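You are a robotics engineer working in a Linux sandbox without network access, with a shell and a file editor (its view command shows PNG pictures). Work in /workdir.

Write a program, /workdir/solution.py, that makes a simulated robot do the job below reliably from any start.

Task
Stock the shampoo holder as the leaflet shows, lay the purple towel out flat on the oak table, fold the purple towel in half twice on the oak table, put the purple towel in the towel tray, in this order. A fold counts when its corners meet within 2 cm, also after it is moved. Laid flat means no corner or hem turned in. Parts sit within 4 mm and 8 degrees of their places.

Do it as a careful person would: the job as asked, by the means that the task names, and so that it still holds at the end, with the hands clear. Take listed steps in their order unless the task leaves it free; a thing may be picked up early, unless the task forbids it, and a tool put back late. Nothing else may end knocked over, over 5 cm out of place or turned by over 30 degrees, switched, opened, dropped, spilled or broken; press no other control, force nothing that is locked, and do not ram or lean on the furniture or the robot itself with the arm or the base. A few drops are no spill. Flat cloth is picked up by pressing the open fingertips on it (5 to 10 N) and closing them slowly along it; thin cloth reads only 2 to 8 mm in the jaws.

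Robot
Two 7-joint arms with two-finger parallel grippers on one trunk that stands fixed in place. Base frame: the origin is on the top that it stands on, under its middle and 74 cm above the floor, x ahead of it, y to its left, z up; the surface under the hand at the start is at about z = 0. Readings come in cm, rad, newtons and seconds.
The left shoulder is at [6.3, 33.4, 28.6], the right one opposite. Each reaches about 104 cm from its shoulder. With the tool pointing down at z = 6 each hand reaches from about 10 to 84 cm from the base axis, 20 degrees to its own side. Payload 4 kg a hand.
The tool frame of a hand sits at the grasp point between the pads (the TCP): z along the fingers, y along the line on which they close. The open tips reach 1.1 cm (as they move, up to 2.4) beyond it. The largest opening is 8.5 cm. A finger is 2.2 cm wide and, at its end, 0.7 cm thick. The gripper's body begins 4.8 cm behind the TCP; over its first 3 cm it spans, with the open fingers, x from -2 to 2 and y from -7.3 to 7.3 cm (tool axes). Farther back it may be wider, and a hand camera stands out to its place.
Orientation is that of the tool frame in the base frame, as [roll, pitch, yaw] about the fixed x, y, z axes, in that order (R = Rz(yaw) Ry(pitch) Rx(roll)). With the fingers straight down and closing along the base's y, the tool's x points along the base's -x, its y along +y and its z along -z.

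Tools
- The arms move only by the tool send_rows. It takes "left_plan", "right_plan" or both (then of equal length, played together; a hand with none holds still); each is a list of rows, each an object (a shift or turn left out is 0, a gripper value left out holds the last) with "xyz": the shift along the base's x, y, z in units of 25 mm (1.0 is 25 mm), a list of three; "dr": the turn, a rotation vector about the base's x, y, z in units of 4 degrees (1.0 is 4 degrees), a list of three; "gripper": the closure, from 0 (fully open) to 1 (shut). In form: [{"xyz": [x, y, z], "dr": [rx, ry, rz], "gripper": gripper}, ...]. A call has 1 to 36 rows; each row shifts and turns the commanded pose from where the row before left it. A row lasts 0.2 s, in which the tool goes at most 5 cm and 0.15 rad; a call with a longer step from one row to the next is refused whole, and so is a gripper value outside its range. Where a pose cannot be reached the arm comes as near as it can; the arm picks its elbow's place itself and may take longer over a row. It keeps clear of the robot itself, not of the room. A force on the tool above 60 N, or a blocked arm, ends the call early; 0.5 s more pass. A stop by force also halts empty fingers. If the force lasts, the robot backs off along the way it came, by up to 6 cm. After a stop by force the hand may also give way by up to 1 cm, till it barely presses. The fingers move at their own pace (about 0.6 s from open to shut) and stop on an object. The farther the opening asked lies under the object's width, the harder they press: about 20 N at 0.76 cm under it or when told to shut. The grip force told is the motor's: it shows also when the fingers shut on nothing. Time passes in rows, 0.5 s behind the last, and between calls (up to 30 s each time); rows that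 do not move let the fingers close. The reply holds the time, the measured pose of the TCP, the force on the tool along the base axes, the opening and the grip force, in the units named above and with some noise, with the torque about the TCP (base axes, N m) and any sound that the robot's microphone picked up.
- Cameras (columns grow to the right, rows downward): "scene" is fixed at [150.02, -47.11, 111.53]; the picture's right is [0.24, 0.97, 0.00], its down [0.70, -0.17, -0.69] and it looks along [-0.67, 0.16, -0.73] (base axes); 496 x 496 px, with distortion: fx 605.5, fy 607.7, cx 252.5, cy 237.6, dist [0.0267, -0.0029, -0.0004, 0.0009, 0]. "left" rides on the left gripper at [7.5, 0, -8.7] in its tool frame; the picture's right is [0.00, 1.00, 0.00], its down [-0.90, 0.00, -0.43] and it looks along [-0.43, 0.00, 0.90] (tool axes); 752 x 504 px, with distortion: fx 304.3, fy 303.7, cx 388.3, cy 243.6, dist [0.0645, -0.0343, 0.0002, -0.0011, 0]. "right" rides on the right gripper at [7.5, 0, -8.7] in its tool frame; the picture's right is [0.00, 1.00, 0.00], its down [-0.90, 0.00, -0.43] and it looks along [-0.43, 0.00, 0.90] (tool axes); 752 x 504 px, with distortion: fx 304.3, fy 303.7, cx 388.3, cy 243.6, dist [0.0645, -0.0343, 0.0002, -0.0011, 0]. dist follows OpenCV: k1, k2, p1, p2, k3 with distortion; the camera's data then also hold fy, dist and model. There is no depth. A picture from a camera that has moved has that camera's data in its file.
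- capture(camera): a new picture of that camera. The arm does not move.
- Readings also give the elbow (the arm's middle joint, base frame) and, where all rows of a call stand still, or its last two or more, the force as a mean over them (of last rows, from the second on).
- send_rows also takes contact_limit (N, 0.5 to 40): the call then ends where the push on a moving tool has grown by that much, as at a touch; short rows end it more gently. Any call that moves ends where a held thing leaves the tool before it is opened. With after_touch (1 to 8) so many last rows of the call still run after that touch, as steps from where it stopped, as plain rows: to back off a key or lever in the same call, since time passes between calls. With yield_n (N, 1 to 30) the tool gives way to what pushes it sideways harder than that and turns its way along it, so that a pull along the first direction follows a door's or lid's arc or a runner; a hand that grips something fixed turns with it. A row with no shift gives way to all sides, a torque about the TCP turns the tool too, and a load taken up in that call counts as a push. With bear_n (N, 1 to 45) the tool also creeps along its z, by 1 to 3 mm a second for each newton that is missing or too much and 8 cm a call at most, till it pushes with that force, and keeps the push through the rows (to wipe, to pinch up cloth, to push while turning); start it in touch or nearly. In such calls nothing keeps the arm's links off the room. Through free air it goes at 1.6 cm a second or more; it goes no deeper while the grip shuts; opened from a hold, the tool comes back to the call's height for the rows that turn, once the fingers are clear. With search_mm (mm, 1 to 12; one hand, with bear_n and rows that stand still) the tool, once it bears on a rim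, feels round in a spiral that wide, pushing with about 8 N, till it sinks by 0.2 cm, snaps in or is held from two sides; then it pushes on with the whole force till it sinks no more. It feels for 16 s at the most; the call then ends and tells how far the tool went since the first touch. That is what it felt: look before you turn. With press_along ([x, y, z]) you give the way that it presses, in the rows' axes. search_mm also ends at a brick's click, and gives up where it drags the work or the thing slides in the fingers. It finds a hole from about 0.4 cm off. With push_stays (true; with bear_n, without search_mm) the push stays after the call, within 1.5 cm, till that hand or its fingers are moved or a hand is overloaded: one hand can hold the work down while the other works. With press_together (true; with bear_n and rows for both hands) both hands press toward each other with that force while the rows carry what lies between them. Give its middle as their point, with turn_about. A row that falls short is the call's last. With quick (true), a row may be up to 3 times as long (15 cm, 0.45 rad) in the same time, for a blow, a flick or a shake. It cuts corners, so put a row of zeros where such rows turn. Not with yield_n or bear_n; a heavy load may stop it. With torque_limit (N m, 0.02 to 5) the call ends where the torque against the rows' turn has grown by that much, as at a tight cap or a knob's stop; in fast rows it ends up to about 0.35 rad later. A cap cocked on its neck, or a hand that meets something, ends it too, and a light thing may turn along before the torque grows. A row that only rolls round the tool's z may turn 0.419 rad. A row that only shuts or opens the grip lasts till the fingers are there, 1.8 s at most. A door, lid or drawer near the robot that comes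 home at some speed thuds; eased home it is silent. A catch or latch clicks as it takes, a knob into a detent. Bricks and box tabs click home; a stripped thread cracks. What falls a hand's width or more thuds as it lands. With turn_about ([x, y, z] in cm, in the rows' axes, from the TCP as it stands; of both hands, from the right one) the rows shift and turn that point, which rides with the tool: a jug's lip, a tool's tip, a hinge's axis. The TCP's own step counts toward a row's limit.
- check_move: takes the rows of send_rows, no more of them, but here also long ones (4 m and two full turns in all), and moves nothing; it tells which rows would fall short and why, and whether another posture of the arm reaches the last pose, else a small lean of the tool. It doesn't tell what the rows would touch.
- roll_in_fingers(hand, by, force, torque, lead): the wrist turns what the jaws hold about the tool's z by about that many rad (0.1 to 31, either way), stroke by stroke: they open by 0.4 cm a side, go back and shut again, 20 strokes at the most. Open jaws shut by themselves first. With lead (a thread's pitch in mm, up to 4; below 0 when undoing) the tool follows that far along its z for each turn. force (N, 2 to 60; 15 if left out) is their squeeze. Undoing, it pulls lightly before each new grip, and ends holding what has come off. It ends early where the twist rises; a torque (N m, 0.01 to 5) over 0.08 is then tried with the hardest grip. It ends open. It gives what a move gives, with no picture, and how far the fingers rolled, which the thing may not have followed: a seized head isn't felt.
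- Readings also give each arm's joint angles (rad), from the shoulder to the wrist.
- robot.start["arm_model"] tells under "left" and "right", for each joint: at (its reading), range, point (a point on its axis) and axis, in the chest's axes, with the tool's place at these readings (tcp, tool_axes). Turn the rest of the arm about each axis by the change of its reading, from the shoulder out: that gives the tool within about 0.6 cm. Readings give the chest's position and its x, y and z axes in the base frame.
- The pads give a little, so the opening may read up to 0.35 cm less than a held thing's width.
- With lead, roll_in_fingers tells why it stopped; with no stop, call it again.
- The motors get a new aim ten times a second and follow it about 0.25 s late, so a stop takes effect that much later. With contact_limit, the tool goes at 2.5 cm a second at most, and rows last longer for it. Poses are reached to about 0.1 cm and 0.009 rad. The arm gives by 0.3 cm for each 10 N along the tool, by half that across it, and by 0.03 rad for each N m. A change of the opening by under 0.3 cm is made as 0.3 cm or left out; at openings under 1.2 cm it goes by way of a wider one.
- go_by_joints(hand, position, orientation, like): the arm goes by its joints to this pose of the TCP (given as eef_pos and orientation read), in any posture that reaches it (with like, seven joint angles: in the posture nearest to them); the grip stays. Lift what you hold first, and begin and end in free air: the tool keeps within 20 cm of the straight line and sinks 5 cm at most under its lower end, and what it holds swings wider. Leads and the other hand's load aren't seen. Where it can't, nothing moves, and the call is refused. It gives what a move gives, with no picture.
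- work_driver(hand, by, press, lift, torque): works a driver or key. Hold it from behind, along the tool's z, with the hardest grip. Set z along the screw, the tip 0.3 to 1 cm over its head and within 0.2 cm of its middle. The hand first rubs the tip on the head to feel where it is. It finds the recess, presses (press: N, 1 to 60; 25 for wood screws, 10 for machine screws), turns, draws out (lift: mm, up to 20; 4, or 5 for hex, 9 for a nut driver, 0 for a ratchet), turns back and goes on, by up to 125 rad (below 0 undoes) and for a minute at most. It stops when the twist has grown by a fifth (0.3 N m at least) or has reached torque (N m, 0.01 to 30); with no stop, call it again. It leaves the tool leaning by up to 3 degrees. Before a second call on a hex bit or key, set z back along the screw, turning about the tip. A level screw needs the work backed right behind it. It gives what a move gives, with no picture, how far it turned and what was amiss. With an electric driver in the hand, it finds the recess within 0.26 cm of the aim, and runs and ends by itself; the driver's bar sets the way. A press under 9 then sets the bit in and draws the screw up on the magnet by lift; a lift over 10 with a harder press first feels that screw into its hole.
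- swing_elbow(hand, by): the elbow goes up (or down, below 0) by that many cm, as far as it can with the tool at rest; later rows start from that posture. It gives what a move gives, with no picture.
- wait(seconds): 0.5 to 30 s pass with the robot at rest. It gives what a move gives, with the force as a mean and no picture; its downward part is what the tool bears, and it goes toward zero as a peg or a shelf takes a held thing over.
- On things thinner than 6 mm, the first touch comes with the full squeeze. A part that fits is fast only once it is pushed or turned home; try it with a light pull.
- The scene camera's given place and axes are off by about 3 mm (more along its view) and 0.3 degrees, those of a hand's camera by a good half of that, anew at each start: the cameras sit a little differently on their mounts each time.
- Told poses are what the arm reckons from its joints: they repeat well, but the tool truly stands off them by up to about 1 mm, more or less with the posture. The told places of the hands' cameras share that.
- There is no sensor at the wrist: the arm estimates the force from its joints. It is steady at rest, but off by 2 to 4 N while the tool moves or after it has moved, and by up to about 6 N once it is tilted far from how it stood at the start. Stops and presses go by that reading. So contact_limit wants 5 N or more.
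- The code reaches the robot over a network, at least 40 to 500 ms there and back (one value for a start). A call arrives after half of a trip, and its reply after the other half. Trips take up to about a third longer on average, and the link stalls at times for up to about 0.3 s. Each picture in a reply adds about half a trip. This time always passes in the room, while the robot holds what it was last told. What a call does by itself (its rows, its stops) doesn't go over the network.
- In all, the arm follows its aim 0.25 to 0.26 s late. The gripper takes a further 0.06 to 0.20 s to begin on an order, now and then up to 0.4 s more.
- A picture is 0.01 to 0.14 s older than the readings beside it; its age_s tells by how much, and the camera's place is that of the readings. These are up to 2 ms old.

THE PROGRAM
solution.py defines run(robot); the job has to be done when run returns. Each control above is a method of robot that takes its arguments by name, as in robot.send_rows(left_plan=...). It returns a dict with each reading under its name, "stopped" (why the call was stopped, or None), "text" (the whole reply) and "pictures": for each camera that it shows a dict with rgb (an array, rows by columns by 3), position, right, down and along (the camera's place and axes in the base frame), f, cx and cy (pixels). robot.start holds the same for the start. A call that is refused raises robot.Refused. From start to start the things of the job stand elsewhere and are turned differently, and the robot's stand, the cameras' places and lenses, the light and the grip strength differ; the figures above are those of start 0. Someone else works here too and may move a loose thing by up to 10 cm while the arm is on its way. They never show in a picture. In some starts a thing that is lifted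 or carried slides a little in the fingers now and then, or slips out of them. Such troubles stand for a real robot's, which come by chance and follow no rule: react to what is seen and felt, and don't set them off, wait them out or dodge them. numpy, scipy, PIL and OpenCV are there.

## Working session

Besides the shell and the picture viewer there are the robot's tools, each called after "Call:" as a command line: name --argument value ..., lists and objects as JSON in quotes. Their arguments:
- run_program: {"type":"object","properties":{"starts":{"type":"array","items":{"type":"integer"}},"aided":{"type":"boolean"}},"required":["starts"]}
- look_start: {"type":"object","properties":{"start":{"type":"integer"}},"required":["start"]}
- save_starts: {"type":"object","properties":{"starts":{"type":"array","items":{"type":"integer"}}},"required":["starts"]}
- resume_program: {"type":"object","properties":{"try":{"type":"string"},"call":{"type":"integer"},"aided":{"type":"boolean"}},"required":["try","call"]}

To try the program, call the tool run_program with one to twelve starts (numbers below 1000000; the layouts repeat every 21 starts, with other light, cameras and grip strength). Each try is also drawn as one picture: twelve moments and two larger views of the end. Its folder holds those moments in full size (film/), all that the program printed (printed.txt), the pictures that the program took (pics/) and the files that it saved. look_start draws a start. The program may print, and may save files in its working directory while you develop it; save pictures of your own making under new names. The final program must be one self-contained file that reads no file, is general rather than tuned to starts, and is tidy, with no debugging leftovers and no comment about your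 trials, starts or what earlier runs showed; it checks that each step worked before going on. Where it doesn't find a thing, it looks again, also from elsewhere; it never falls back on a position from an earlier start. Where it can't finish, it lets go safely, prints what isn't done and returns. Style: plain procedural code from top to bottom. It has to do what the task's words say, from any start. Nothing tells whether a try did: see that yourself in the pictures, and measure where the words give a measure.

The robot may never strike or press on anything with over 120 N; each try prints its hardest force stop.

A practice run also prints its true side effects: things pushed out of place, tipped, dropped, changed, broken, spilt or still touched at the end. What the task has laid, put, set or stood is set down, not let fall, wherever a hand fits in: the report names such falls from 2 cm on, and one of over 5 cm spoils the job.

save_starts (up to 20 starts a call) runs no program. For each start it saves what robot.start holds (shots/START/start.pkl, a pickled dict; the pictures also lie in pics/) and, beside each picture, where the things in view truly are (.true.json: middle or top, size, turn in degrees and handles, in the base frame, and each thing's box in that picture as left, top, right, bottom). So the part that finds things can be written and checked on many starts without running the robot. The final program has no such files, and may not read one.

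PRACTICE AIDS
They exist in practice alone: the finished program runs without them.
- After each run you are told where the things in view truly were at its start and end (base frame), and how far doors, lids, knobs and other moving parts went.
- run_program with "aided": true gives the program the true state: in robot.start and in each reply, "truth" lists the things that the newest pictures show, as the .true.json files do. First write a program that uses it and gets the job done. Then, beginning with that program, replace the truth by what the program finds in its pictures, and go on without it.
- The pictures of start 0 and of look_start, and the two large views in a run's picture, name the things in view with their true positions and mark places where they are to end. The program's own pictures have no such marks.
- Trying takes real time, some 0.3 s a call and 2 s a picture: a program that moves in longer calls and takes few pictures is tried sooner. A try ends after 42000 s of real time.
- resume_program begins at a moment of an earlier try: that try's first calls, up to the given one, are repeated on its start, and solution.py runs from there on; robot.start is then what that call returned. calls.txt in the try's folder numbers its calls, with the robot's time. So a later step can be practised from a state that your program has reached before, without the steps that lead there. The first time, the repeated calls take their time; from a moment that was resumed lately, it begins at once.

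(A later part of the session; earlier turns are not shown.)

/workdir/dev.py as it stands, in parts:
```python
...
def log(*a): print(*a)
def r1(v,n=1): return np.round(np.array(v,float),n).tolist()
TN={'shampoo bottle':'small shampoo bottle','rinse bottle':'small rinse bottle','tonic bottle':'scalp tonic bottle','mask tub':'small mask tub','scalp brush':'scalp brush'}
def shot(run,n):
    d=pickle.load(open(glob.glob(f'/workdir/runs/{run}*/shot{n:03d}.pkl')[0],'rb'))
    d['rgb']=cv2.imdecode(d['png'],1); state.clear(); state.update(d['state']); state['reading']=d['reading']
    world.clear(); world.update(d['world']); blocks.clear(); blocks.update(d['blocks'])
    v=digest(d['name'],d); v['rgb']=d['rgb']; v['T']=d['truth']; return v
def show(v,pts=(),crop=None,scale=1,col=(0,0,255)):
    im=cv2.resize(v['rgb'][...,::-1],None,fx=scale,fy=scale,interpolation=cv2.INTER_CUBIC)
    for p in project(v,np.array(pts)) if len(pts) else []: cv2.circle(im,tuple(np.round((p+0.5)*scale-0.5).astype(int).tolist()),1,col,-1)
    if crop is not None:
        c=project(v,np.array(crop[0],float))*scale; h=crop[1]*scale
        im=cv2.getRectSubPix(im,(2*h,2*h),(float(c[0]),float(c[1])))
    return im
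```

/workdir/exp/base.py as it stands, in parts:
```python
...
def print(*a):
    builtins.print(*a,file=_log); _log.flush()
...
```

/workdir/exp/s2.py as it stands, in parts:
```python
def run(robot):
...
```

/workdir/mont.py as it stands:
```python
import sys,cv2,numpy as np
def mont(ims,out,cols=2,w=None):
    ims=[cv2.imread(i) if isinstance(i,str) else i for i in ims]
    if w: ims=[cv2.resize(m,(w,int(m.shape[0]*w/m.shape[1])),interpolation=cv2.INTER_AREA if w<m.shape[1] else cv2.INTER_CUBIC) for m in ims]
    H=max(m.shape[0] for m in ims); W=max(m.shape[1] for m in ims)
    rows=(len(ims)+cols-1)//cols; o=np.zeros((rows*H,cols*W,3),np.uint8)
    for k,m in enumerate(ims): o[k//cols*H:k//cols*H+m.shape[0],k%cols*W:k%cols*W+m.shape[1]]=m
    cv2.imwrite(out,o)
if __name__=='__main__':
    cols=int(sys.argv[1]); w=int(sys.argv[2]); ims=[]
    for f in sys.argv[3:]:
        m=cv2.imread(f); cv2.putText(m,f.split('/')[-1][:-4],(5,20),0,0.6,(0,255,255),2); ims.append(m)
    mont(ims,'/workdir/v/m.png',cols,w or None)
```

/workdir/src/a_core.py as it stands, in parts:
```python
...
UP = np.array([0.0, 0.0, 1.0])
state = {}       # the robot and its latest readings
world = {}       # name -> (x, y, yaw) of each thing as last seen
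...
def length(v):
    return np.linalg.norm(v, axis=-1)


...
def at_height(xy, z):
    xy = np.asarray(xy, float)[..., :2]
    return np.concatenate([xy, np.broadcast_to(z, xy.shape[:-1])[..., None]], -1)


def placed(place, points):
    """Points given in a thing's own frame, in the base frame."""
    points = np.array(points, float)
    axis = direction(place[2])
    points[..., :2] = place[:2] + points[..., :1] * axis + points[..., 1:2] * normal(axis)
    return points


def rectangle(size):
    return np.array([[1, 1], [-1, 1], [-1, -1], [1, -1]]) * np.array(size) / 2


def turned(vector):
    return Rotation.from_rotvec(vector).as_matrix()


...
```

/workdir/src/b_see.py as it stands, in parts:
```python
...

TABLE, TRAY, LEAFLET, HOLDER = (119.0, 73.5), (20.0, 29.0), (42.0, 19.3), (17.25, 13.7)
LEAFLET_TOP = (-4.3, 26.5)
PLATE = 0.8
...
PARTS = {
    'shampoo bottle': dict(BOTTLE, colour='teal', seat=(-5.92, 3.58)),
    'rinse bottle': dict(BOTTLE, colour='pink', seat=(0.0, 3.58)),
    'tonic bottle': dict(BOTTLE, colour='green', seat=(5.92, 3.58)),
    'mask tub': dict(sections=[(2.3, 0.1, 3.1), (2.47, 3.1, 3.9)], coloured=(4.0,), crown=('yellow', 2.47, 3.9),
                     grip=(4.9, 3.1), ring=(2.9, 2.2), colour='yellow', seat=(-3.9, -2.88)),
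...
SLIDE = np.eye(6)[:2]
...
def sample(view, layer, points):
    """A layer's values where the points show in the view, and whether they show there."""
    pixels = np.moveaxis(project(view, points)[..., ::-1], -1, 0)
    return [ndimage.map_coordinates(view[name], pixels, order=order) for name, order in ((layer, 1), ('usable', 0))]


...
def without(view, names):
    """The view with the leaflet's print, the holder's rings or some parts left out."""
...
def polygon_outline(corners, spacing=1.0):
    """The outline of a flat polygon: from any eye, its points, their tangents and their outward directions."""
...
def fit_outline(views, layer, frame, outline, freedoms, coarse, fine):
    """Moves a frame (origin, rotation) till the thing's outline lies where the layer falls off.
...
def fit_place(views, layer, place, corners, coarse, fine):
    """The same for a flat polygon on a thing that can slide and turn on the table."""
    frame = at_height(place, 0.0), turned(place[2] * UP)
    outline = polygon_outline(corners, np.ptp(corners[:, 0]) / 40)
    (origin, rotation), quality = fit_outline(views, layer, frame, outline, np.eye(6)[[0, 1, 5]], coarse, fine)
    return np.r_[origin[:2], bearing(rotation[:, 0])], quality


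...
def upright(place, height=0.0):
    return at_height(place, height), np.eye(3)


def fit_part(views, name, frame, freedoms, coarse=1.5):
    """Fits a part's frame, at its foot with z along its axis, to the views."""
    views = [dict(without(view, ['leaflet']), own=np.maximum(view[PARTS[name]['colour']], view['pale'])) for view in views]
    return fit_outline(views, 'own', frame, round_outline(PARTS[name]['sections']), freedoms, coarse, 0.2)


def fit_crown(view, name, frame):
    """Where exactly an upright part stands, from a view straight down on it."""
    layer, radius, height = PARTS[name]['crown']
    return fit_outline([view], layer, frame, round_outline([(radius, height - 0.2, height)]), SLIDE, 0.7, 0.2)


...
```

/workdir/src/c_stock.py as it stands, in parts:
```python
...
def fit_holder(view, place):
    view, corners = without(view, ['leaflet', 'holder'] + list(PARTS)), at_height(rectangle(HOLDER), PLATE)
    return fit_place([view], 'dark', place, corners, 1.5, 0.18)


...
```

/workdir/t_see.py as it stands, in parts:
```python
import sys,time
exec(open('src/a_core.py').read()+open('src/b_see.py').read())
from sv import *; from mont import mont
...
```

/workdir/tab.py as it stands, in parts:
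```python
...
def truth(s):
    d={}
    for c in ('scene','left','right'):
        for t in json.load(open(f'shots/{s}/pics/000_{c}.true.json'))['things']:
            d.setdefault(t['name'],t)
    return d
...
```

```bash
cd /workdir; for d in runs/021_*; do echo == $d; grep -E "MOVED|SLID|SEARCH|TROUBLE|Trace|Error" $d/log.txt | cut -c1-330; grep -E "^\[[0-9]+\]    >" $d/log.txt | cut -c1-200 | grep -v "contact\|touch" | head -8; done
```

```text
== runs/021_start57
[101] SEARCH [52.42, -32.66, 0.7] [-1.3, 1.1, 0.0] ([-0.58, 0.05, 1.87], 3.64, [[52.4, -32.6, 6.6], ('tilt', 0), ('foot_top_z', [0.8, 12.3])])
[135] SEARCH [58.38, -32.37, 0.78] [-0.9, -0.2, -1.4] ([-0.0, -0.04, 2.14], 3.6, [[58.3, -32.3, 6.6], ('tilt', 1), ('foot_top_z', [0.8, 12.4])])
[165] SEARCH [64.42, -31.91, 0.79] [1.8, -0.2, -0.2] ([-0.23, -0.02, 2.18], 3.64, [[64.4, -31.9, 6.6], ('tilt', 0), ('foot_top_z', [0.8, 12.3])])
[97]    > 52 stopped in row 7 (right hand): the force on the tool changed by as much as was asked; the commanded pose now lies on the row's line, as far along as the tool got
[101]    > 54 stopped in row 3 (right hand): it sank and bears again, or is held from two sides; the commanded pose is now the measured one
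[129]    > 75 stopped in row 7 (right hand): the force on the tool changed by as much as was asked; the commanded pose now lies on the row's line, as far along as the tool got
[135]    > 77 stopped in row 3 (right hand): it sank and bears again, or is held from two sides; the commanded pose is now the measured one
[162]    > 98 stopped in row 7 (right hand): the force on the tool changed by as much as was asked; the commanded pose now lies on the row's line, as far along as the tool got
[165]    > 100 stopped in row 3 (right hand): it sank and bears again, or is held from two sides; the commanded pose is now the measured one
[196]    > 121 stopped in row 12 (right hand): the force on the tool changed by as much as was asked; the commanded pose now lies on the row's line, as far along as the tool got
[228]    > 142 stopped in row 13 (right hand): the force on the tool changed by as much as was asked; the commanded pose now lies on the row's line, as far along as the tool got
== runs/021_start58
[97]    > 52 stopped in row 15 (right hand): the force on the tool changed by as much as was asked; the commanded pose now lies on the row's line, as far along as the tool got
[125]    > 73 stopped in row 16 (right hand): the force on the tool changed by as much as was asked; the commanded pose now lies on the row's line, as far along as the tool got
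[154]    > 94 stopped in row 14 (right hand): the force on the tool changed by as much as was asked; the commanded pose now lies on the row's line, as far along as the tool got
[184]    > 115 stopped in row 12 (right hand): the force on the tool changed by as much as was asked; the commanded pose now lies on the row's line, as far along as the tool got
[213]    > 136 stopped in row 13 (right hand): the force on the tool changed by as much as was asked; the commanded pose now lies on the row's line, as far along as the tool got
== runs/021_start59
[113] SEARCH [51.95, -42.11, 0.74] [8.5, -0.5, 9.2] ([-0.28, -0.04, 1.97], 3.65, [[52.0, -42.2, 6.6], ('tilt', 4), ('foot_top_z', [0.8, 12.5])])
[144] SEARCH [58.04, -40.4, 0.78] [0.0, -1.2, 3.8] ([0.12, 0.04, 2.19], 3.68, [[58.2, -40.4, 6.6], ('tilt', 1), ('foot_top_z', [0.8, 12.4])])
[219] SEARCH [55.82, -48.25, 0.77] [5.7, 1.1, 7.2] ([-0.05, 0.04, 1.99], 4.81, [[55.8, -48.2, 2.9], ('tilt', 1), ('foot_top_z', [0.8, 5.1])])
[94]    > 52 stopped in row 8 (right hand): the force on the tool changed by as much as was asked; the commanded pose now lies on the row's line, as far along as the tool got
[141]    > 75 stopped in row 8 (right hand): the force on the tool changed by as much as was asked; the commanded pose now lies on the row's line, as far along as the tool got
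[144]    > 77 stopped in row 3 (right hand): it sank and bears again, or is held from two sides; the commanded pose is now the measured one
[171]    > 98 stopped in row 16 (right hand): the force on the tool changed by as much as was asked; the commanded pose now lies on the row's line, as far along as the tool got
[201]    > 119 stopped in row 9 (right hand): the force on the tool changed by as much as was asked; the commanded pose now lies on the row's line, as far along as the tool got
[247]    > 142 stopped in row 12 (right hand): the force on the tool changed by as much as was asked; the commanded pose now lies on the row's line, as far along as the tool got
== runs/021_start60
[197] hover SLID [61.39, -50.86] ([-17.12, -8.39, 3.39], 2.24, [[73.6, -37.0, 2.4], ('tilt', 0), ('foot_top_z', [0.0, 4.7])]) [61.59, -50.74]
[91]    > 52 stopped in row 16 (right hand): the force on the tool changed by as much as was asked; the commanded pose now lies on the row's line, as far along as the tool got
[118]    > 73 stopped in row 15 (right hand): the force on the tool changed by as much as was asked; the commanded pose now lies on the row's line, as far along as the tool got
[148]    > 94 stopped in row 16 (right hand): the force on the tool changed by as much as was asked; the commanded pose now lies on the row's line, as far along as the tool got
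[176]    > 115 stopped in row 12 (right hand): the force on the tool changed by as much as was asked; the commanded pose now lies on the row's line, as far along as the tool got
[192]    > 131 stopped in row 3 (right hand): the held thing left the tool; the commanded pose is now the measured one
== runs/021_start61
[147] SEARCH [59.09, -25.06, 0.79] [6.8, -7.0, 7.8] ([-0.09, -0.0, 2.17], 3.64, [[59.2, -25.1, 6.7], ('tilt', 5), ('foot_top_z', [0.8, 12.6])])
[193] SEARCH [53.44, -25.64, 0.86] [2.1, 3.1, 8.0] ([-0.09, -0.02, 2.23], 3.64, [[53.5, -25.6, 6.6], ('tilt', 0), ('foot_top_z', [0.8, 12.3])])
[100]    > 52 stopped in row 16 (right hand): the force on the tool changed by as much as was asked; the commanded pose now lies on the row's line, as far along as the tool got
[128]    > 73 stopped in row 9 (right hand): the force on the tool changed by as much as was asked; the commanded pose now lies on the row's line, as far along as the tool got
[174]    > 96 stopped in row 7 (right hand): the force on the tool changed by as much as was asked; the commanded pose now lies on the row's line, as far along as the tool got
[230]    > 120 stopped in row 12 (right hand): the force on the tool changed by as much as was asked; the commanded pose now lies on the row's line, as far along as the tool got
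[262]    > 141 stopped in row 12 (right hand): the force on the tool changed by as much as was asked; the commanded pose now lies on the row's line, as far along as the tool got
== runs/021_start62
[158] hover SLID [63.49, -43.42] ([-0.33, 0.12, 2.78], 4.8, [[63.2, -43.6, 4.6], ('tilt', 5), ('foot_top_z', [2.3, 7.0])]) [63.39, -43.32]
[178] SEARCH [63.75, -43.58, 1.57] [-1.1, 2.2, 8.8] ([-0.36, 0.06, 2.72], 4.8, [[63.5, -43.8, 3.0], ('tilt', 4), ('foot_top_z', [0.7, 5.3])])
[87]    > 52 stopped in row 16 (right hand): the force on the tool changed by as much as was asked; the commanded pose now lies on the row's line, as far along as the tool got
[110]    > 73 stopped in row 15 (right hand): the force on the tool changed by as much as was asked; the commanded pose now lies on the row's line, as far along as the tool got
[134]    > 94 stopped in row 16 (right hand): the force on the tool changed by as much as was asked; the commanded pose now lies on the row's line, as far along as the tool got
[161]    > 115 stopped in row 10 (right hand): the force on the tool changed by as much as was asked; the commanded pose now lies on the row's line, as far along as the tool got
[207]    > 138 stopped in row 12 (right hand): the force on the tool changed by as much as was asked; the commanded pose now lies on the row's line, as far along as the tool got
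== runs/021_start63
[106]    > 52 stopped in row 16 (right hand): the force on the tool changed by as much as was asked; the commanded pose now lies on the row's line, as far along as the tool got
[144]    > 73 stopped in row 16 (right hand): the force on the tool changed by as much as was asked; the commanded pose now lies on the row's line, as far along as the tool got
[179]    > 94 stopped in row 15 (right hand): the force on the tool changed by as much as was asked; the commanded pose now lies on the row's line, as far along as the tool got
[211]    > 115 stopped in row 12 (right hand): the force on the tool changed by as much as was asked; the commanded pose now lies on the row's line, as far along as the tool got
[245]    > 136 stopped in row 13 (right hand): the force on the tool changed by as much as was asked; the commanded pose now lies on the row's line, as far along as the tool got
== runs/021_start64
[201] SEARCH [46.14, -26.56, 0.81] [0.7, -0.6, 0.7] ([0.03, -0.02, 2.0], 4.84, [[46.1, -26.6, 2.9], ('tilt', 0), ('foot_top_z', [0.8, 5.0])])
[104]    > 52 stopped in row 16 (right hand): the force on the tool changed by as much as was asked; the commanded pose now lies on the row's line, as far along as the tool got
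[133]    > 73 stopped in row 15 (right hand): the force on the tool changed by as much as was asked; the commanded pose now lies on the row's line, as far along as the tool got
[166]    > 94 stopped in row 16 (right hand): the force on the tool changed by as much as was asked; the commanded pose now lies on the row's line, as far along as the tool got
[198]    > 115 stopped in row 9 (right hand): the force on the tool changed by as much as was asked; the commanded pose now lies on the row's line, as far along as the tool got
[201]    > 117 stopped in row 3 (right hand): it sank and bears again, or is held from two sides; the commanded pose is now the measured one
[234]    > 138 stopped in row 11 (right hand): the force on the tool changed by as much as was asked; the commanded pose now lies on the row's line, as far along as the tool got
== runs/021_start65
[78] MOVED before nadir [61.3, -4.0, 0.0] [[62.6, -3.7, 5.8], ('tilt', 0), ('foot_top_z', [0.0, 11.5])] [61.2, -3.8] 0.6666667
[105]    > 54 stopped in row 16 (right hand): the force on the tool changed by as much as was asked; the commanded pose now lies on the row's line, as far along as the tool got
[132]    > 75 stopped in row 15 (right hand): the force on the tool changed by as much as was asked; the commanded pose now lies on the row's line, as far along as the tool got
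[169]    > 97 stopped in row 16 (right hand): the force on the tool changed by as much as was asked; the commanded pose now lies on the row's line, as far along as the tool got
[199]    > 118 stopped in row 12 (right hand): the force on the tool changed by as much as was asked; the commanded pose now lies on the row's line, as far along as the tool got
[225]    > 139 stopped in row 13 (right hand): the force on the tool changed by as much as was asked; the commanded pose now lies on the row's line, as far along as the tool got
== runs/021_start66
[190] SEARCH [41.01, -39.2, 0.81] [0.0, 0.0, -1.2] ([-0.16, -0.01, 2.03], 4.84, [[41.2, -39.1, 2.9], ('tilt', 0), ('foot_top_z', [0.8, 5.0])])
[100]    > 52 stopped in row 15 (right hand): the force on the tool changed by as much as was asked; the commanded pose now lies on the row's line, as far along as the tool got
[127]    > 73 stopped in row 16 (right hand): the force on the tool changed by as much as was asked; the commanded pose now lies on the row's line, as far along as the tool got
[156]    > 94 stopped in row 16 (right hand): the force on the tool changed by as much as was asked; the commanded pose now lies on the row's line, as far along as the tool got
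[187]    > 115 stopped in row 9 (right hand): the force on the tool changed by as much as was asked; the commanded pose now lies on the row's line, as far along as the tool got
[190]    > 117 stopped in row 3 (right hand): it sank and bears again, or is held from two sides; the commanded pose is now the measured one
[219]    > 138 stopped in row 13 (right hand): the force on the tool changed by as much as was asked; the commanded pose now lies on the row's line, as far along as the tool got
```

```bash
cd /workdir; grep -E "calib|holder|nadir|plan|grip|hover|down|left" runs/021_start57/log.txt | cut -c1-260 | head -32; grep -E "grip|hover|down|left|SEARCH" runs/021_start62/log.txt | cut -c1-200 | sed -n 16,22p;  tail -16 runs/021_start60/log.txt | cut -c1-200
```

```text
[36]    shot 6 left call 17
[40]    shot 7 left call 19
[43]    shot 8 left call 21
[46]    shot 9 left call 23
[50]    shot 10 left call 25
[52] plan shampoo bottle right [-0.6, 5.0, 5.0] [-3.4, 1.0]
[72] calib right [[58.88, -36.09, 0.06], [58.9, -36.03, 0.08], [58.65, -36.0, 0.08], [58.69, -36.05, 0.08]] [58.77, -36.08, 0.11, 0.02, -0.18] [0.01, 0.0, -0.02, 0.01, 0.04, -0.02, -0.03, 0.04, 0.01, -0.03, -0.03]
[73] holder [58.83, -35.72, 0.08] 0.51 [58.6, -35.8, 1.5] 5.0
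[77] nadir [86.64, -22.36, 0.0] 0.97 [84.8, -21.8] 0.37 [[86.5, -22.2, 5.8], ('tilt', 0), ('foot_top_z', [0.0, 11.5])]
[77] plan shampoo bottle right [-0.6, 5.0, 5.0] [-3.4, 1.0]
[82] down ([-0.71, -0.15, 1.8], 6.8, [[86.5, -22.2, 5.8], ('tilt', 0), ('foot_top_z', [0.0, 11.5])])
[84] grip 39.6 ([-0.74, -0.06, 1.88], 3.64, [[86.5, -22.3, 5.8], ('tilt', 0), ('foot_top_z', [0.0, 11.5])])
[94] hover  [52.64, -32.63] ([-0.67, 0.03, 1.85], 3.64, [[52.6, -32.5, 9.8], ('tilt', 0), ('foot_top_z', [4.1, 15.6])]) [52.39, -32.75]
[97] down 2.84 [-1.3, -0.5, -1.0] ([-0.65, 0.13, 1.87], 3.64, [[52.6, -32.5, 8.7], ('tilt', 0), ('foot_top_z', [2.9, 14.4])])
[104] left [[52.4, -32.6, 6.6], ('tilt', 0), ('foot_top_z', [0.8, 12.3])] [52.44, -32.64]
[104] plan rinse bottle right [0.15, 5.0, 5.0] [0.3, -3.1]
[106] holder [58.31, -35.99, 0.1] 0.38 [58.6, -35.8, 1.5] 4.0
[108] nadir [71.24, -47.54, 0.0] 1.0 [73.0, -48.5] 0.44 [[71.3, -47.3, 5.8], ('tilt', 0), ('foot_top_z', [0.0, 11.5])]
[108] plan rinse bottle right [0.15, 5.0, 4.95] [0.3, -3.1]
[114] down ([-0.06, 0.23, 2.12], 6.71, [[71.3, -47.3, 5.8], ('tilt', 0), ('foot_top_z', [0.0, 11.5])])
[117] grip 38.3 ([0.02, 0.09, 2.16], 3.6, [[71.3, -47.4, 5.8], ('tilt', 0), ('foot_top_z', [0.0, 11.5])])
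[126] hover  [57.94, -32.43] ([-0.08, -0.11, 2.2], 3.6, [[57.8, -32.3, 9.7], ('tilt', 0), ('foot_top_z', [4.0, 15.5])]) [58.35, -32.23]
[129] down 2.93 [-0.1, 0.7, 0.4] ([-0.02, -0.1, 2.1], 3.6, [[57.9, -32.3, 8.8], ('tilt', 0), ('foot_top_z', [3.0, 14.5])])
[139] left [[58.3, -32.2, 6.6], ('tilt', 0), ('foot_top_z', [0.8, 12.3])] [58.35, -32.23]
[139] plan tonic bottle right [0.15, 4.42, 5.0] [0.5, -3.1]
[142] holder [58.98, -36.11, 0.08] 0.52 [58.6, -35.8, 1.5] 4.0
[145] nadir [76.84, -30.69, 0.0] 1.0 [75.3, -31.7] 0.43 [[76.7, -30.5, 5.8], ('tilt', 0), ('foot_top_z', [0.0, 11.5])]
[145] plan tonic bottle right [-0.15, 4.59, 5.0] [-3.1, -3.1]
[149] down ([-0.23, -0.19, 2.15], 6.71, [[76.7, -30.5, 5.8], ('tilt', 0), ('foot_top_z', [0.0, 11.5])])
[152] grip 38.0 ([-0.24, -0.12, 2.19], 3.64, [[76.8, -30.5, 5.8], ('tilt', 0), ('foot_top_z', [0.0, 11.5])])
[159] hover  [64.59, -32.07] ([-0.23, -0.13, 2.24], 3.64, [[64.6, -31.9, 9.7], ('tilt', 1), ('foot_top_z', [4.0, 15.5])]) [64.26, -31.82]
[162] down 2.88 [-0.5, 0.9, -1.1] ([-0.19, -0.11, 2.18], 3.64, [[64.6, -31.9, 8.7], ('tilt', 0), ('foot_top_z', [2.9, 14.4])])
[120] down ([-0.27, -0.03, 2.09], 6.72, [[73.2, -46.7, 5.8], ('tilt', 0), ('foot_top_z', [0.0, 11.5])])
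[122] grip 25.9 ([-0.3, -0.03, 2.21], 3.64, [[73.2, -46.7, 5.8], ('tilt', 0), ('foot_top_z', [0.0, 11.5])])
[130] hover  [51.99, -41.05] ([-0.26, -0.01, 2.29], 3.64, [[51.9, -41.0, 9.7], ('tilt', 0), ('foot_top_z', [4.0, 15.5])]) [51.88, -40.95]
[134] down 0.82 [-2.3, 0.1, 3.1] ([-0.25, -0.01, 2.24], 3.64, [[51.9, -41.0, 6.6], ('tilt', 0), ('foot_top_z', [0.8, 12.3])])
[137] left [[51.9, -40.9, 6.6], ('tilt', 0), ('foot_top_z', [0.8, 12.3])] [51.88, -40.95]
[147] down ([-0.06, 0.18, 2.0], 7.92, [[70.5, -33.2, 2.1], ('tilt', 0), ('foot_top_z', [0.0, 4.2])])
[149] grip 26.5 ([-0.09, 0.03, 2.05], 4.84, [[70.6, -33.3, 2.1], ('tilt', 0), ('foot_top_z', [0.0, 4.2])])
[181] holder [58.38, -47.06, -0.27] 0.45 [58.5, -47.0, 1.5] -14.0
[183]    shot 41 right call 123
[183] nadir [75.98, -32.75, 0.0] 0.85 [76.1, -33.1] 0.67 [[76.1, -32.7, 2.4], ('tilt', 0), ('foot_top_z', [0.0, 4.7])]
[183] plan scalp brush right [-0.15, 5.0, 3.41] [-3.7, 1.3]
[186]    shot 42 right call 125
[186] pre [75.86, -32.73, 0.0] 0.84 [[76.1, -32.7, 2.4], ('tilt', 0), ('foot_top_z', [0.0, 4.7])]
[188] down ([-0.21, -0.04, 2.71], 6.0, [[76.1, -32.7, 2.4], ('tilt', 0), ('foot_top_z', [0.0, 4.7])])
[190]    shot 43 right call 129
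[190] grip 21.4 ([-0.2, -0.03, 2.68], 2.96, [[76.1, -32.7, 2.4], ('tilt', 0), ('foot_top_z', [0.0, 4.7])])
[192]    > 131 stopped in row 3 (right hand): the held thing left the tool; the commanded pose is now the measured one
[197]    shot 44 right call 134
[197] hover SLID [61.39, -50.86] ([-17.12, -8.39, 3.39], 2.24, [[73.6, -37.0, 2.4], ('tilt', 0), ('foot_top_z', [0.0, 4.7])]) [61.59, -50.74]
[201] down 0.2 [0.8, 0.9, 0.2] ([-16.61, -8.08, 0.39], 2.24, [[73.6, -37.0, 2.4], ('tilt', 0), ('foot_top_z', [0.0, 4.7])])
[203]    shot 45 right call 140
[203] left [[73.6, -37.0, 2.4], ('tilt', 0), ('foot_top_z', [0.0, 4.7])] [61.59, -50.74]
[206]    shot 46 right call 142
```

```bash
cd /workdir; cat > t_hold.py <<'E'
exec(open('/workdir/dev.py').read())
import re
res=[]
for d in sorted(glob.glob('runs/021_*')):
    L=open(d+'/log.txt').read().split('\n'); run=d[5:]; o=run[-2:]
    for i,l in enumerate(L):
        if '] holder ' in l:
            n=int(L[i-1].split()[2]); v=shot(run,n); p,q=fit_holder(v,world['holder']); t=v['T']['shampoo holder']; e=p[:2]-t['centre'][:2]
            o+=f" | {n} {r1(e,2)} {q:.2f}"; res.append((length(e),show(v,placed(p,polygon_outline(at_height(rectangle(HOLDER),PLATE),0.5)(0)[0]),crop=(at_height(p,1.),140),scale=2)))
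    print(o)
res.sort(key=lambda r:-r[0]); mont([r[1] for r in res[:6]],'v/m.png',3,500)
E
python3 t_hold.py
```

```text
57 | 16 [0.23, 0.08] 0.51 | 22 [-0.29, -0.19] 0.38 | 28 [0.38, -0.31] 0.52 | 34 [-0.13, -0.21] 0.40 | 40 [0.28, -0.18] 0.47
58 | 16 [0.12, -0.13] 0.46 | 22 [0.02, -0.06] 0.41 | 28 [-0.12, -0.33] 0.42 | 34 [-0.32, -0.13] 0.41 | 40 [-0.05, -0.17] 0.36
59 | 16 [0.07, 0.0] 0.48 | 22 [0.12, 0.02] 0.48 | 28 [0.14, -0.12] 0.56 | 34 [0.16, -0.18] 0.55 | 40 [0.12, -0.06] 0.46
60 | 16 [-0.12, 0.1] 0.55 | 22 [-0.14, 0.08] 0.47 | 28 [-0.05, -0.04] 0.45 | 34 [-0.1, 0.01] 0.40 | 40 [-0.12, -0.06] 0.45
61 | 16 [0.09, -0.01] 0.67 | 22 [0.09, -0.04] 0.65 | 28 [0.15, -0.14] 0.56 | 34 [0.17, -0.04] 0.52 | 40 [0.13, 0.01] 0.57
62 | 16 [0.09, -0.04] 0.68 | 22 [0.12, -0.09] 0.68 | 28 [0.1, -0.1] 0.69 | 34 [0.09, -0.11] 0.72 | 40 [0.08, -0.08] 0.63
63 | 16 [0.14, 0.02] 0.76 | 22 [0.19, 0.04] 0.74 | 28 [0.19, 0.02] 0.67 | 34 [0.2, -0.01] 0.68 | 40 [0.19, 0.06] 0.70
64 | 16 [0.04, -0.13] 0.45 | 22 [0.16, -0.13] 0.40 | 28 [0.05, -0.15] 0.38 | 34 [0.05, -0.13] 0.37 | 40 [0.21, -0.14] 0.32
65 | 16 [0.09, 0.11] 0.67 | 23 [0.08, 0.1] 0.65 | 29 [0.08, 0.08] 0.60 | 35 [0.06, 0.11] 0.62 | 41 [0.08, 0.12] 0.57
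66 | 16 [0.03, -0.04] 0.75 | 22 [0.05, -0.04] 0.78 | 28 [0.05, 0.0] 0.73 | 34 [0.04, -0.0] 0.72 | 40 [0.06, -0.02] 0.75
```

View /workdir/v/m.png

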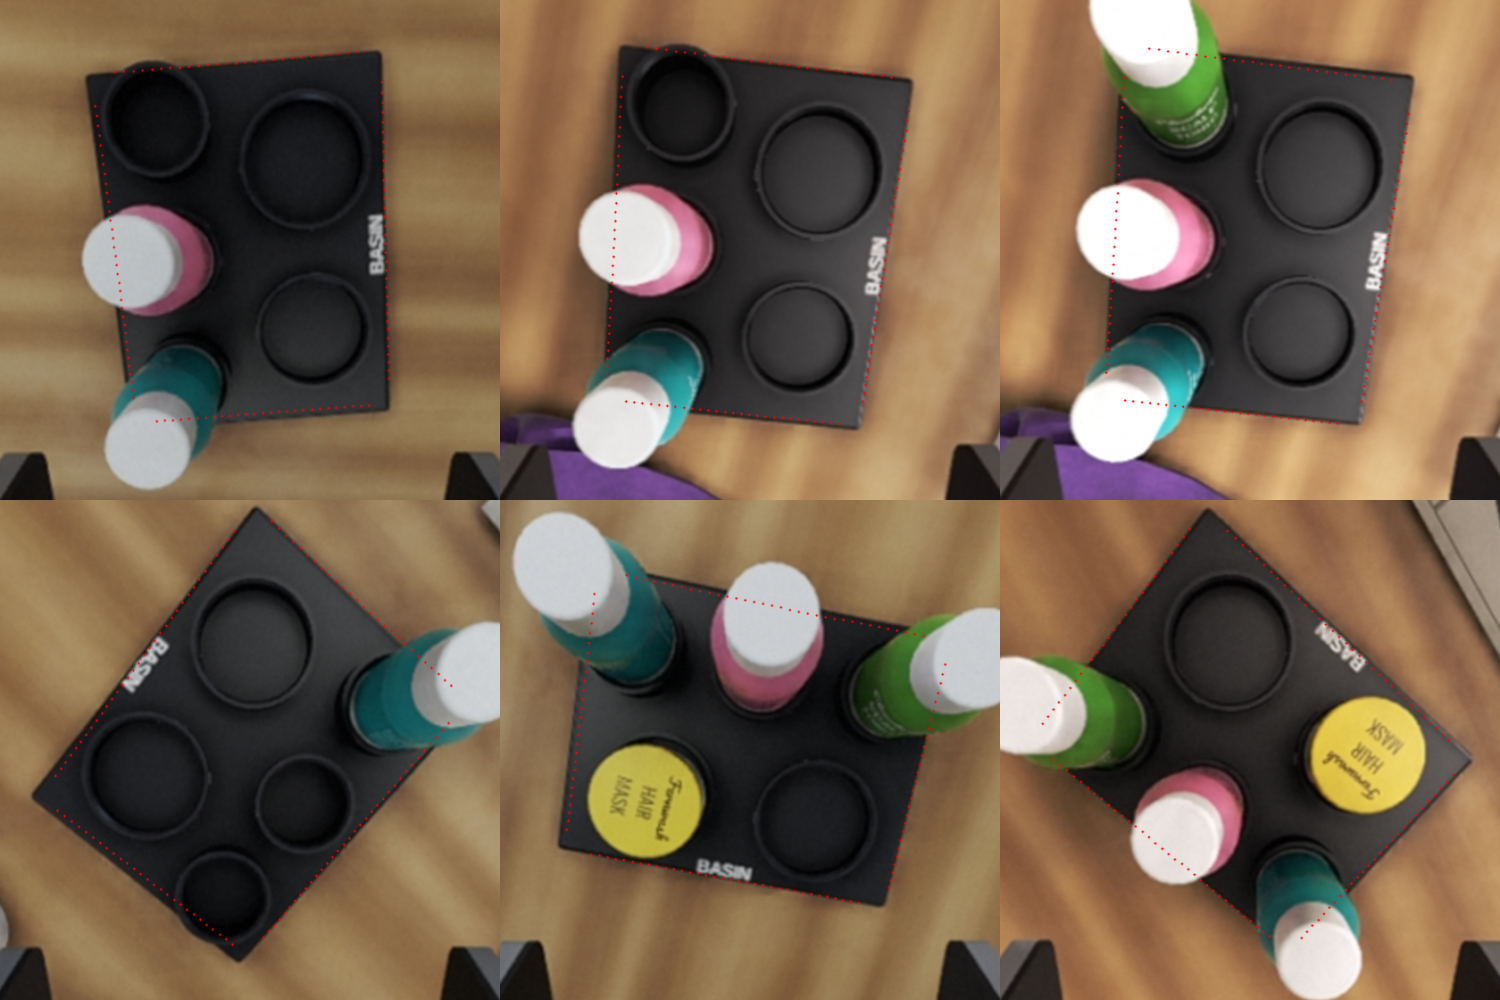

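```bash
cd /workdir; cat tab.py | head -20; python3 - <<'E'
from tab import truth
for s in list(range(21))+[21,22,36,37]:
    T=truth(s); T=T if isinstance(T,dict) else {t['name']:t for t in T}
    print(s,[(n.split()[-1][:6],T[n].get('size')) for n in ('shampoo holder','small shampoo bottle','small mask tub','scalp brush','towel tray','shampoo holder leaflet') if n in T])
E
```

```text
import json,pickle,numpy as np,glob
def truth(s):
    d={}
    for c in ('scene','left','right'):
        for t in json.load(open(f'shots/{s}/pics/000_{c}.true.json'))['things']:
            d.setdefault(t['name'],t)
    return d
if __name__=='__main__':
  for s in range(0,23):
    d=truth(s); st=pickle.load(open(f'shots/{s}/start.pkl','rb'))
    print('==',s,'L',st['left_eef_pos'],'R',st['right_eef_pos'],'cam',st['pictures']['scene']['position'], st['pictures']['scene']['rgb'].shape, st['pictures']['left']['f'])
    print('   ',' | '.join(f"{k.replace('shampoo holder','H').replace('small ','').replace('scalp ','')[:9]} {(v.get('centre') or v.get('top'))[:2]} {v.get('yaw','')}" for k,v in d.items()))
    t=d['purple towel']; print('    ',t['own_corners'],t['top_z'],t['lies_open'])
  for s in (1,2): print([v for k,v in truth(s).items() if 'tray' in k or 'table' in k])
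0 [('holder', [17.6, 14.0, 3.0]), ('bottle', [3.8, 3.8, 11.5]), ('tub', [4.9, 4.9, 4.2]), ('brush', [5.2, 5.2, 4.7]), ('leafle', [42.0, 19.3, 26.5])]
1 [('holder', [17.6, 14.0, 3.0]), ('bottle', [3.8, 3.8, 11.5]), ('tub', [4.9, 4.9, 4.2]), ('brush', [5.2, 5.2, 4.7]), ('tray', [19.0, 28.0]), ('leafle', [42.0, 19.3, 26.5])]
2 [('holder', [17.6, 14.0, 3.0]), ('bottle', [3.8, 3.8, 11.5]), ('tub', [4.9, 4.9, 4.2]), ('brush', [5.2, 5.2, 4.7]), ('tray', [19.0, 28.0]), ('leafle', [42.0, 19.3, 26.5])]
3 [('holder', [17.6, 14.0, 3.0]), ('bottle', [3.8, 3.8, 11.5]), ('tub', [4.9, 4.9, 4.2]), ('brush', [5.2, 5.2, 4.7]), ('tray', [19.0, 28.0]), ('leafle', [42.0, 19.3, 26.5])]
4 [('holder', [17.6, 14.0, 3.0]), ('bottle', [3.8, 3.8, 11.5]), ('tub', [4.9, 4.9, 4.2]), ('brush', [5.2, 5.2, 4.7]), ('tray', [19.0, 28.0]), ('leafle', [42.0, 19.3, 26.5])]
5 [('holder', [17.6, 14.0, 3.0]), ('bottle', [3.8, 3.8, 11.5]), ('tub', [4.9, 4.9, 4.2]), ('brush', [5.2, 5.2, 4.7]), ('tray', [19.0, 28.0]), ('leafle', [42.0, 19.3, 26.5])]
6 [('holder', [17.6, 14.0, 3.0]), ('bottle', [3.8, 3.8, 11.5]), ('tub', [4.9, 4.9, 4.2]), ('brush', [5.2, 5.2, 4.7]), ('tray', [19.0, 28.0]), ('leafle', [42.0, 19.3, 26.5])]
7 [('holder', [17.6, 14.0, 3.0]), ('bottle', [3.8, 3.8, 11.5]), ('tub', [4.9, 4.9, 4.2]), ('brush', [5.2, 5.2, 4.7]), ('tray', [19.0, 28.0]), ('leafle', [42.0, 19.3, 26.5])]
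8 [('holder', [17.6, 14.0, 3.0]), ('bottle', [3.8, 3.8, 11.5]), ('tub', [4.9, 4.9, 4.2]), ('brush', [5.2, 5.2, 4.7]), ('tray', [19.0, 28.0]), ('leafle', [42.0, 19.3, 26.5])]
9 [('holder', [17.6, 14.0, 3.0]), ('bottle', [3.8, 3.8, 11.5]), ('tub', [4.9, 4.9, 4.2]), ('brush', [5.2, 5.2, 4.7]), ('tray', [19.0, 28.0]), ('leafle', [42.0, 19.3, 26.5])]
10 [('holder', [17.6, 14.0, 3.0]), ('bottle', [3.8, 3.8, 11.5]), ('tub', [4.9, 4.9, 4.2]), ('brush', [5.2, 5.2, 4.7]), ('tray', [19.0, 28.0])]
11 [('holder', [17.6, 14.0, 3.0]), ('bottle', [3.8, 3.8, 11.5]), ('tub', [4.9, 4.9, 4.2]), ('brush', [5.2, 5.2, 4.7]), ('tray', [19.0, 28.0]), ('leafle', [42.0, 19.3, 26.5])]
12 [('holder', [17.6, 14.0, 3.0]), ('bottle', [3.8, 3.8, 11.5]), ('tub', [4.9, 4.9, 4.2]), ('brush', [5.2, 5.2, 4.7]), ('tray', [19.0, 28.0]), ('leafle', [42.0, 19.3, 26.5])]
13 [('holder', [17.6, 14.0, 3.0]), ('bottle', [3.8, 3.8, 11.5]), ('tub', [4.9, 4.9, 4.2]), ('brush', [5.2, 5.2, 4.7]), ('tray', [19.0, 28.0]), ('leafle', [42.0, 19.3, 26.5])]
14 [('holder', [17.6, 14.0, 3.0]), ('bottle', [3.8, 3.8, 11.5]), ('tub', [4.9, 4.9, 4.2]), ('brush', [5.2, 5.2, 4.7]), ('tray', [19.0, 28.0]), ('leafle', [42.0, 19.3, 26.5])]
15 [('holder', [17.6, 14.0, 3.0]), ('bottle', [3.8, 3.8, 11.5]), ('tub', [4.9, 4.9, 4.2]), ('brush', [5.2, 5.2, 4.7]), ('tray', [19.0, 28.0]), ('leafle', [42.0, 19.3, 26.5])]
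16 [('holder', [17.6, 14.0, 3.0]), ('bottle', [3.8, 3.8, 11.5]), ('tub', [4.9, 4.9, 4.2]), ('brush', [5.2, 5.2, 4.7]), ('tray', [19.0, 28.0]), ('leafle', [42.0, 19.3, 26.5])]
17 [('holder', [17.6, 14.0, 3.0]), ('bottle', [3.8, 3.8, 11.5]), ('tub', [4.9, 4.9, 4.2]), ('brush', [5.2, 5.2, 4.7]), ('tray', [19.0, 28.0]), ('leafle', [42.0, 19.3, 26.5])]
18 [('holder', [17.6, 14.0, 3.0]), ('bottle', [3.8, 3.8, 11.5]), ('tub', [4.9, 4.9, 4.2]), ('brush', [5.2, 5.2, 4.7]), ('tray', [19.0, 28.0]), ('leafle', [42.0, 19.3, 26.5])]
19 [('holder', [17.6, 14.0, 3.0]), ('bottle', [3.8, 3.8, 11.5]), ('tub', [4.9, 4.9, 4.2]), ('brush', [5.2, 5.2, 4.7]), ('tray', [19.0, 28.0])]
20 [('holder', [17.6, 14.0, 3.0]), ('bottle', [3.8, 3.8, 11.5]), ('tub', [4.9, 4.9, 4.2]), ('brush', [5.2, 5.2, 4.7]), ('tray', [19.0, 28.0]), ('leafle', [42.0, 19.3, 26.5])]
21 [('holder', [17.6, 14.0, 3.0]), ('bottle', [3.8, 3.8, 11.5]), ('tub', [4.9, 4.9, 4.2]), ('brush', [5.2, 5.2, 4.7]), ('tray', [19.0, 28.0]), ('leafle', [42.0, 19.3, 26.5])]
22 [('holder', [17.6, 14.0, 3.0]), ('bottle', [3.8, 3.8, 11.5]), ('tub', [4.9, 4.9, 4.2]), ('brush', [5.2, 5.2, 4.7]), ('tray', [19.0, 28.0]), ('leafle', [42.0, 19.3, 26.5])]
36 [('holder', [17.6, 14.0, 3.0]), ('bottle', [3.8, 3.8, 11.5]), ('tub', [4.9, 4.9, 4.2]), ('brush', [5.2, 5.2, 4.7]), ('tray', [19.0, 28.0]), ('leafle', [42.0, 19.3, 26.5])]
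37 [('holder', [17.6, 14.0, 3.0]), ('bottle', [3.8, 3.8, 11.5]), ('tub', [4.9, 4.9, 4.2]), ('brush', [5.2, 5.2, 4.7]), ('tray', [19.0, 28.0]), ('leafle', [42.0, 19.3, 26.5])]
```

```bash
cd /workdir; cat > t_hold2.py <<'E'
exec(open('/workdir/dev.py').read())
def sides(v,place,size=(17.6,14.0)):
    v=without(v,['leaflet']+list(PARTS)); out=[]
    for ax,sg in ((0,1),(0,-1),(1,1),(1,-1)):
        t=np.linspace(-0.42,0.42,30)*size[1-ax]; st=np.linspace(-0.7,0.7,57)+size[ax]/2
        P=np.zeros((57,30,3)); P[...,ax]=sg*st[:,None]; P[...,1-ax]=t; P[...,2]=0.8
        e,seen=sample(v,'edge',placed(place,P)); e=e.mean(1)**6; out.append(st@e/e.sum())
    return out[0]+out[1],out[2]+out[3]
for d in sorted(glob.glob('runs/02[01]_*')):
    run=d[5:]; o=run[-2:]
    for n in (12,13,14,15,16):
        v=shot(run,n); t=v['T']['shampoo holder']; p=np.array([*t['centre'][:2],np.radians(t['yaw'])]); p=fit_place([v],'dark',p,at_height(rectangle((17.6,14)),0.8),1.,.2)[0]
        o+=f" {r1(sides(v,p),2)}"
    print(o,r1(state['mount','right'],2),v['f'],v['fy'],r1(v['dist'],3))
E
python3 t_hold2.py
```

```text
53 [17.38, 13.79] [17.39, 13.76] [17.39, 13.79] [17.34, 13.76] [17.3, 13.7] [-0.04, -0.12, 0.15] 304.3 303.7 [0.064, -0.034, 0.0, -0.001, 0.0]
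54 [17.39, 13.83] [17.34, 13.74] [17.4, 13.82] [17.38, 13.82] [17.28, 13.75] [0.08, -0.17, 0.14] 304.3 303.7 [0.064, -0.034, 0.0, -0.001, 0.0]
55 [17.17, 13.6] [17.03, 13.64] [17.18, 13.61] [17.21, 13.64] [17.23, 13.67] [-0.1, 0.04, -0.08] 304.3 303.7 [0.064, -0.034, 0.0, -0.001, 0.0]
56 [17.3, 13.72] [17.33, 13.75] [17.3, 13.72] [17.33, 13.74] [17.26, 13.68] [0.07, -0.04, 0.08] 304.3 303.7 [0.064, -0.034, 0.0, -0.001, 0.0]
57 [17.54, 13.89] [17.55, 13.9] [17.49, 13.88] [17.5, 13.85] [17.63, 13.96] [0.11, 0.02, -0.18] 304.3 303.7 [0.064, -0.034, 0.0, -0.001, 0.0]
58 [17.41, 13.71] [17.45, 13.81] [17.42, 13.86] [17.46, 13.81] [17.54, 13.87] [0.15, 0.1, -0.11] 304.3 303.7 [0.064, -0.034, 0.0, -0.001, 0.0]
59 [17.37, 13.74] [17.43, 13.82] [17.18, 13.75] [17.44, 13.81] [17.52, 13.87] [0.04, 0.32, -0.16] 304.3 303.7 [0.064, -0.034, 0.0, -0.001, 0.0]
60 [17.44, 13.81] [17.47, 13.86] [17.41, 13.8] [17.44, 13.83] [17.41, 13.81] [0.01, 0.16, 0.03] 304.3 303.7 [0.064, -0.034, 0.0, -0.001, 0.0]
61 [17.56, 13.92] [17.56, 13.91] [17.55, 13.92] [17.55, 13.91] [17.36, 13.76] [0.25, -0.07, 0.28] 304.3 303.7 [0.064, -0.034, 0.0, -0.001, 0.0]
62 [17.33, 13.77] [17.36, 13.79] [17.33, 13.7] [17.35, 13.78] [17.34, 13.78] [0.04, -0.07, 0.0] 304.3 303.7 [0.064, -0.034, 0.0, -0.001, 0.0]
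63 [17.25, 13.66] [17.22, 13.66] [17.23, 13.69] [17.21, 13.64] [17.3, 13.72] [0.15, -0.06, -0.14] 304.3 303.7 [0.064, -0.034, 0.0, -0.001, 0.0]
64 [17.45, 13.81] [17.51, 13.86] [17.48, 13.84] [17.51, 13.85] [17.48, 13.85] [-0.15, 0.02, 0.02] 304.3 303.7 [0.064, -0.034, 0.0, -0.001, 0.0]
65 [17.28, 13.71] [17.3, 13.72] [17.28, 13.72] [17.29, 13.72] [17.34, 13.74] [0.05, 0.05, -0.04] 304.3 303.7 [0.064, -0.034, 0.0, -0.001, 0.0]
66 [17.4, 13.68] [17.42, 13.68] [17.41, 13.68] [17.44, 13.72] [17.35, 13.64] [0.0, 0.14, 0.15] 304.3 303.7 [0.064, -0.034, 0.0, -0.001, 0.0]
```

```bash
cd /workdir; python3 - <<'E'
s=open('src/b_see.py').read()
s=s.replace("(17.25, 13.7)","(17.4, 13.8)")
open('src/b_see.py','w').write(s)
E
cat > t_hold3.py <<'E'
exec(open('/workdir/dev.py').read())
def frame_fit(v,place):
    v=without(v,['leaflet','holder']+list(PARTS)); f=at_height(place,0.),turned(place[2]*UP)
    return fit_outline([v],'dark',f,polygon_outline(at_height(rectangle(HOLDER),PLATE),0.4),np.eye(6)[[0,1,2,5]],1.5,0.18)
allp=[]
for d in sorted(glob.glob('runs/02[01]_*')):
    run=d[5:]; o=run[-2:]; A=[];b=[]
    for n in (12,13,14,15):
        v=shot(run,n); f,q=frame_fit(v,world['holder']); A.append(np.c_[np.eye(3)[:,:2],-v['axes'].T]); b.append(f[0])
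    A=np.vstack(A); b=np.concatenate(b); x=np.linalg.lstsq(A,b,rcond=None)[0]; t=v['T']['shampoo holder']
    o+=f" m{r1(x[2:],2)} res {np.std(A@x-b):.3f} e{r1(x[:2]-t['centre'][:2],2)}"
    L=open(d+'/log.txt').read().split('\n'); k=0
    for i,l in enumerate(L):
        if '] holder ' in l: nh=int(L[i-1].split()[2])
        if '] nadir ' in l:
            nm=list(PARTS)[k]; k+=1
            v=shot(run,nh); v['position']+=(x[2:]-state['mount','right'])@v['axes']; p,q=fit_holder(v,world['holder']); e=p[:2]-v['T']['shampoo holder']['centre'][:2]
            v=shot(run,int(L[i-1].split()[2])); v['position']+=(x[2:]-state['mount','right'])@v['axes']; f,_=fit_crown(v,nm,fit_part([v],nm,upright(world[nm]),SLIDE,1.0)[0]); g=f[0][:2]-v['T'][TN[nm]]['centre'][:2]
            o+=f" | {e[0]*10:.1f},{e[1]*10:.1f} {g[0]*10:.1f},{g[1]*10:.1f}"; allp.append([*e,*g])
    print(o)
print(np.mean(allp,0),np.std(allp,0))
E
python3 t_hold3.py
```

```text
53 m[-0.11, -0.1, -0.01] res 0.043 e[-0.01, -0.08] | 0.1,-0.8 -0.3,-0.7 | -0.3,-0.6 -0.8,0.2 | -0.3,-1.3 -0.1,0.2 | -0.2,-0.7 0.2,-1.1 | -0.1,-1.3 1.9,-1.5
54 m[0.09, -0.15, 0.05] res 0.025 e[0.04, 0.05] | 0.4,0.6 0.6,0.5 | 0.3,0.8 1.1,1.1 | 0.4,0.6 0.1,0.6 | 0.4,0.6 -0.0,0.7 | 0.3,0.5 1.6,1.0
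55 m[-0.1, 0.12, -0.31] res 0.028 e[0.05, -0.1] | 0.1,-0.8 1.0,0.4 | 0.6,-1.0 0.3,-0.7 | 0.8,-0.8 1.4,-1.1 | 0.7,-0.8 0.6,-0.8 | 0.4,-1.0 1.6,-1.0
56 m[0.1, 0.02, -0.1] res 0.029 e[0.19, 0.08] | 1.7,1.0 1.4,1.2 | 1.7,0.9 1.1,0.8 | 1.8,1.0 1.0,1.1 | 1.6,1.0 0.8,0.5 | 1.6,0.6 2.7,0.7
57 m[0.08, 0.02, 0.23] res 0.026 e[0.06, -0.17] | 0.5,-1.7 1.3,-1.7 | 0.7,-1.3 -0.4,-1.5 | 0.7,-1.5 0.5,-1.7 | 0.6,-1.5 0.6,-2.1 | 0.8,-1.5 0.8,-0.7
58 m[0.09, 0.05, 0.06] res 0.021 e[-0.12, -0.12] | -1.2,-1.4 -0.5,-2.2 | -1.1,-1.2 -1.7,-0.6 | -1.3,-1.3 -1.6,-2.0 | -1.4,-1.2 -1.1,-2.6 | -1.2,-1.3 -0.6,-1.6
59 m[0.12, 0.16, -0.36] res 0.439 e[0.08, -0.01] | 0.2,2.8 1.7,-0.6 | -1.1,-0.3 -0.7,-2.7 | 3.2,-2.0 1.7,-1.1 | 3.5,-2.0 1.9,-0.4 | 1.2,-3.7 1.2,-2.1
60 m[-0.02, 0.18, 0.1] res 0.022 e[-0.22, 0.02] | -2.5,0.3 -1.0,-0.0 | -2.1,0.4 -1.7,-0.2 | -1.9,0.2 -2.0,-0.6 | -2.2,0.1 -1.8,-0.6 | -2.2,0.2 -2.4,-1.1
61 m[0.25, -0.06, 0.25] res 0.011 e[0.02, -0.02] | 0.2,-0.1 0.7,-1.2 | 0.1,-0.3 -0.8,-0.5 | 0.7,-1.3 0.9,-1.3 | 0.8,-0.3 0.4,-2.0 | 0.6,-0.3 1.9,-1.3
62 m[0.01, -0.04, -0.07] res 0.035 e[0.02, -0.15] | 0.6,-1.3 0.9,-0.8 | 1.6,-1.3 -0.4,-0.5 | 1.0,-1.1 0.2,-1.4 | 0.8,-0.9 0.5,-1.2 | 0.3,-0.7 1.8,-1.9
63 m[0.25, 0.01, -0.69] res 0.421 e[-0.02, 0.06] | 3.7,1.6 0.9,1.7 | 1.6,2.1 1.0,0.2 | 3.6,-1.4 1.6,0.6 | 3.6,-1.6 2.4,0.6 | 2.5,0.1 2.0,1.2
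64 m[-0.12, 0.03, 0.19] res 0.013 e[0.07, -0.04] | 0.4,-0.2 0.6,-0.0 | 0.4,0.1 0.9,-0.3 | 0.5,0.0 1.0,-0.5 | 0.5,0.1 0.6,-0.7 | 0.7,0.1 1.7,-0.9
65 m[0.05, 0.07, -0.13] res 0.020 e[0.1, 0.06] | 0.8,0.7 1.0,0.4 | 0.9,0.8 0.3,1.4 | 0.7,0.3 0.7,0.4 | 0.7,0.8 0.3,1.0 | 0.8,0.9 -0.8,0.7
66 m[0.03, 0.18, -0.07] res 0.070 e[-0.0, -0.05] | 0.6,-0.5 1.8,-1.8 | 0.4,-0.2 0.6,-0.2 | 0.6,-0.3 0.1,-1.0 | 0.4,-0.4 -1.1,-0.4 | 0.5,-0.0 -0.3,0.5
[ 0.05138634 -0.034303    0.04485698 -0.04744758] [0.12964863 0.10621765 0.11208943 0.10570025]
```

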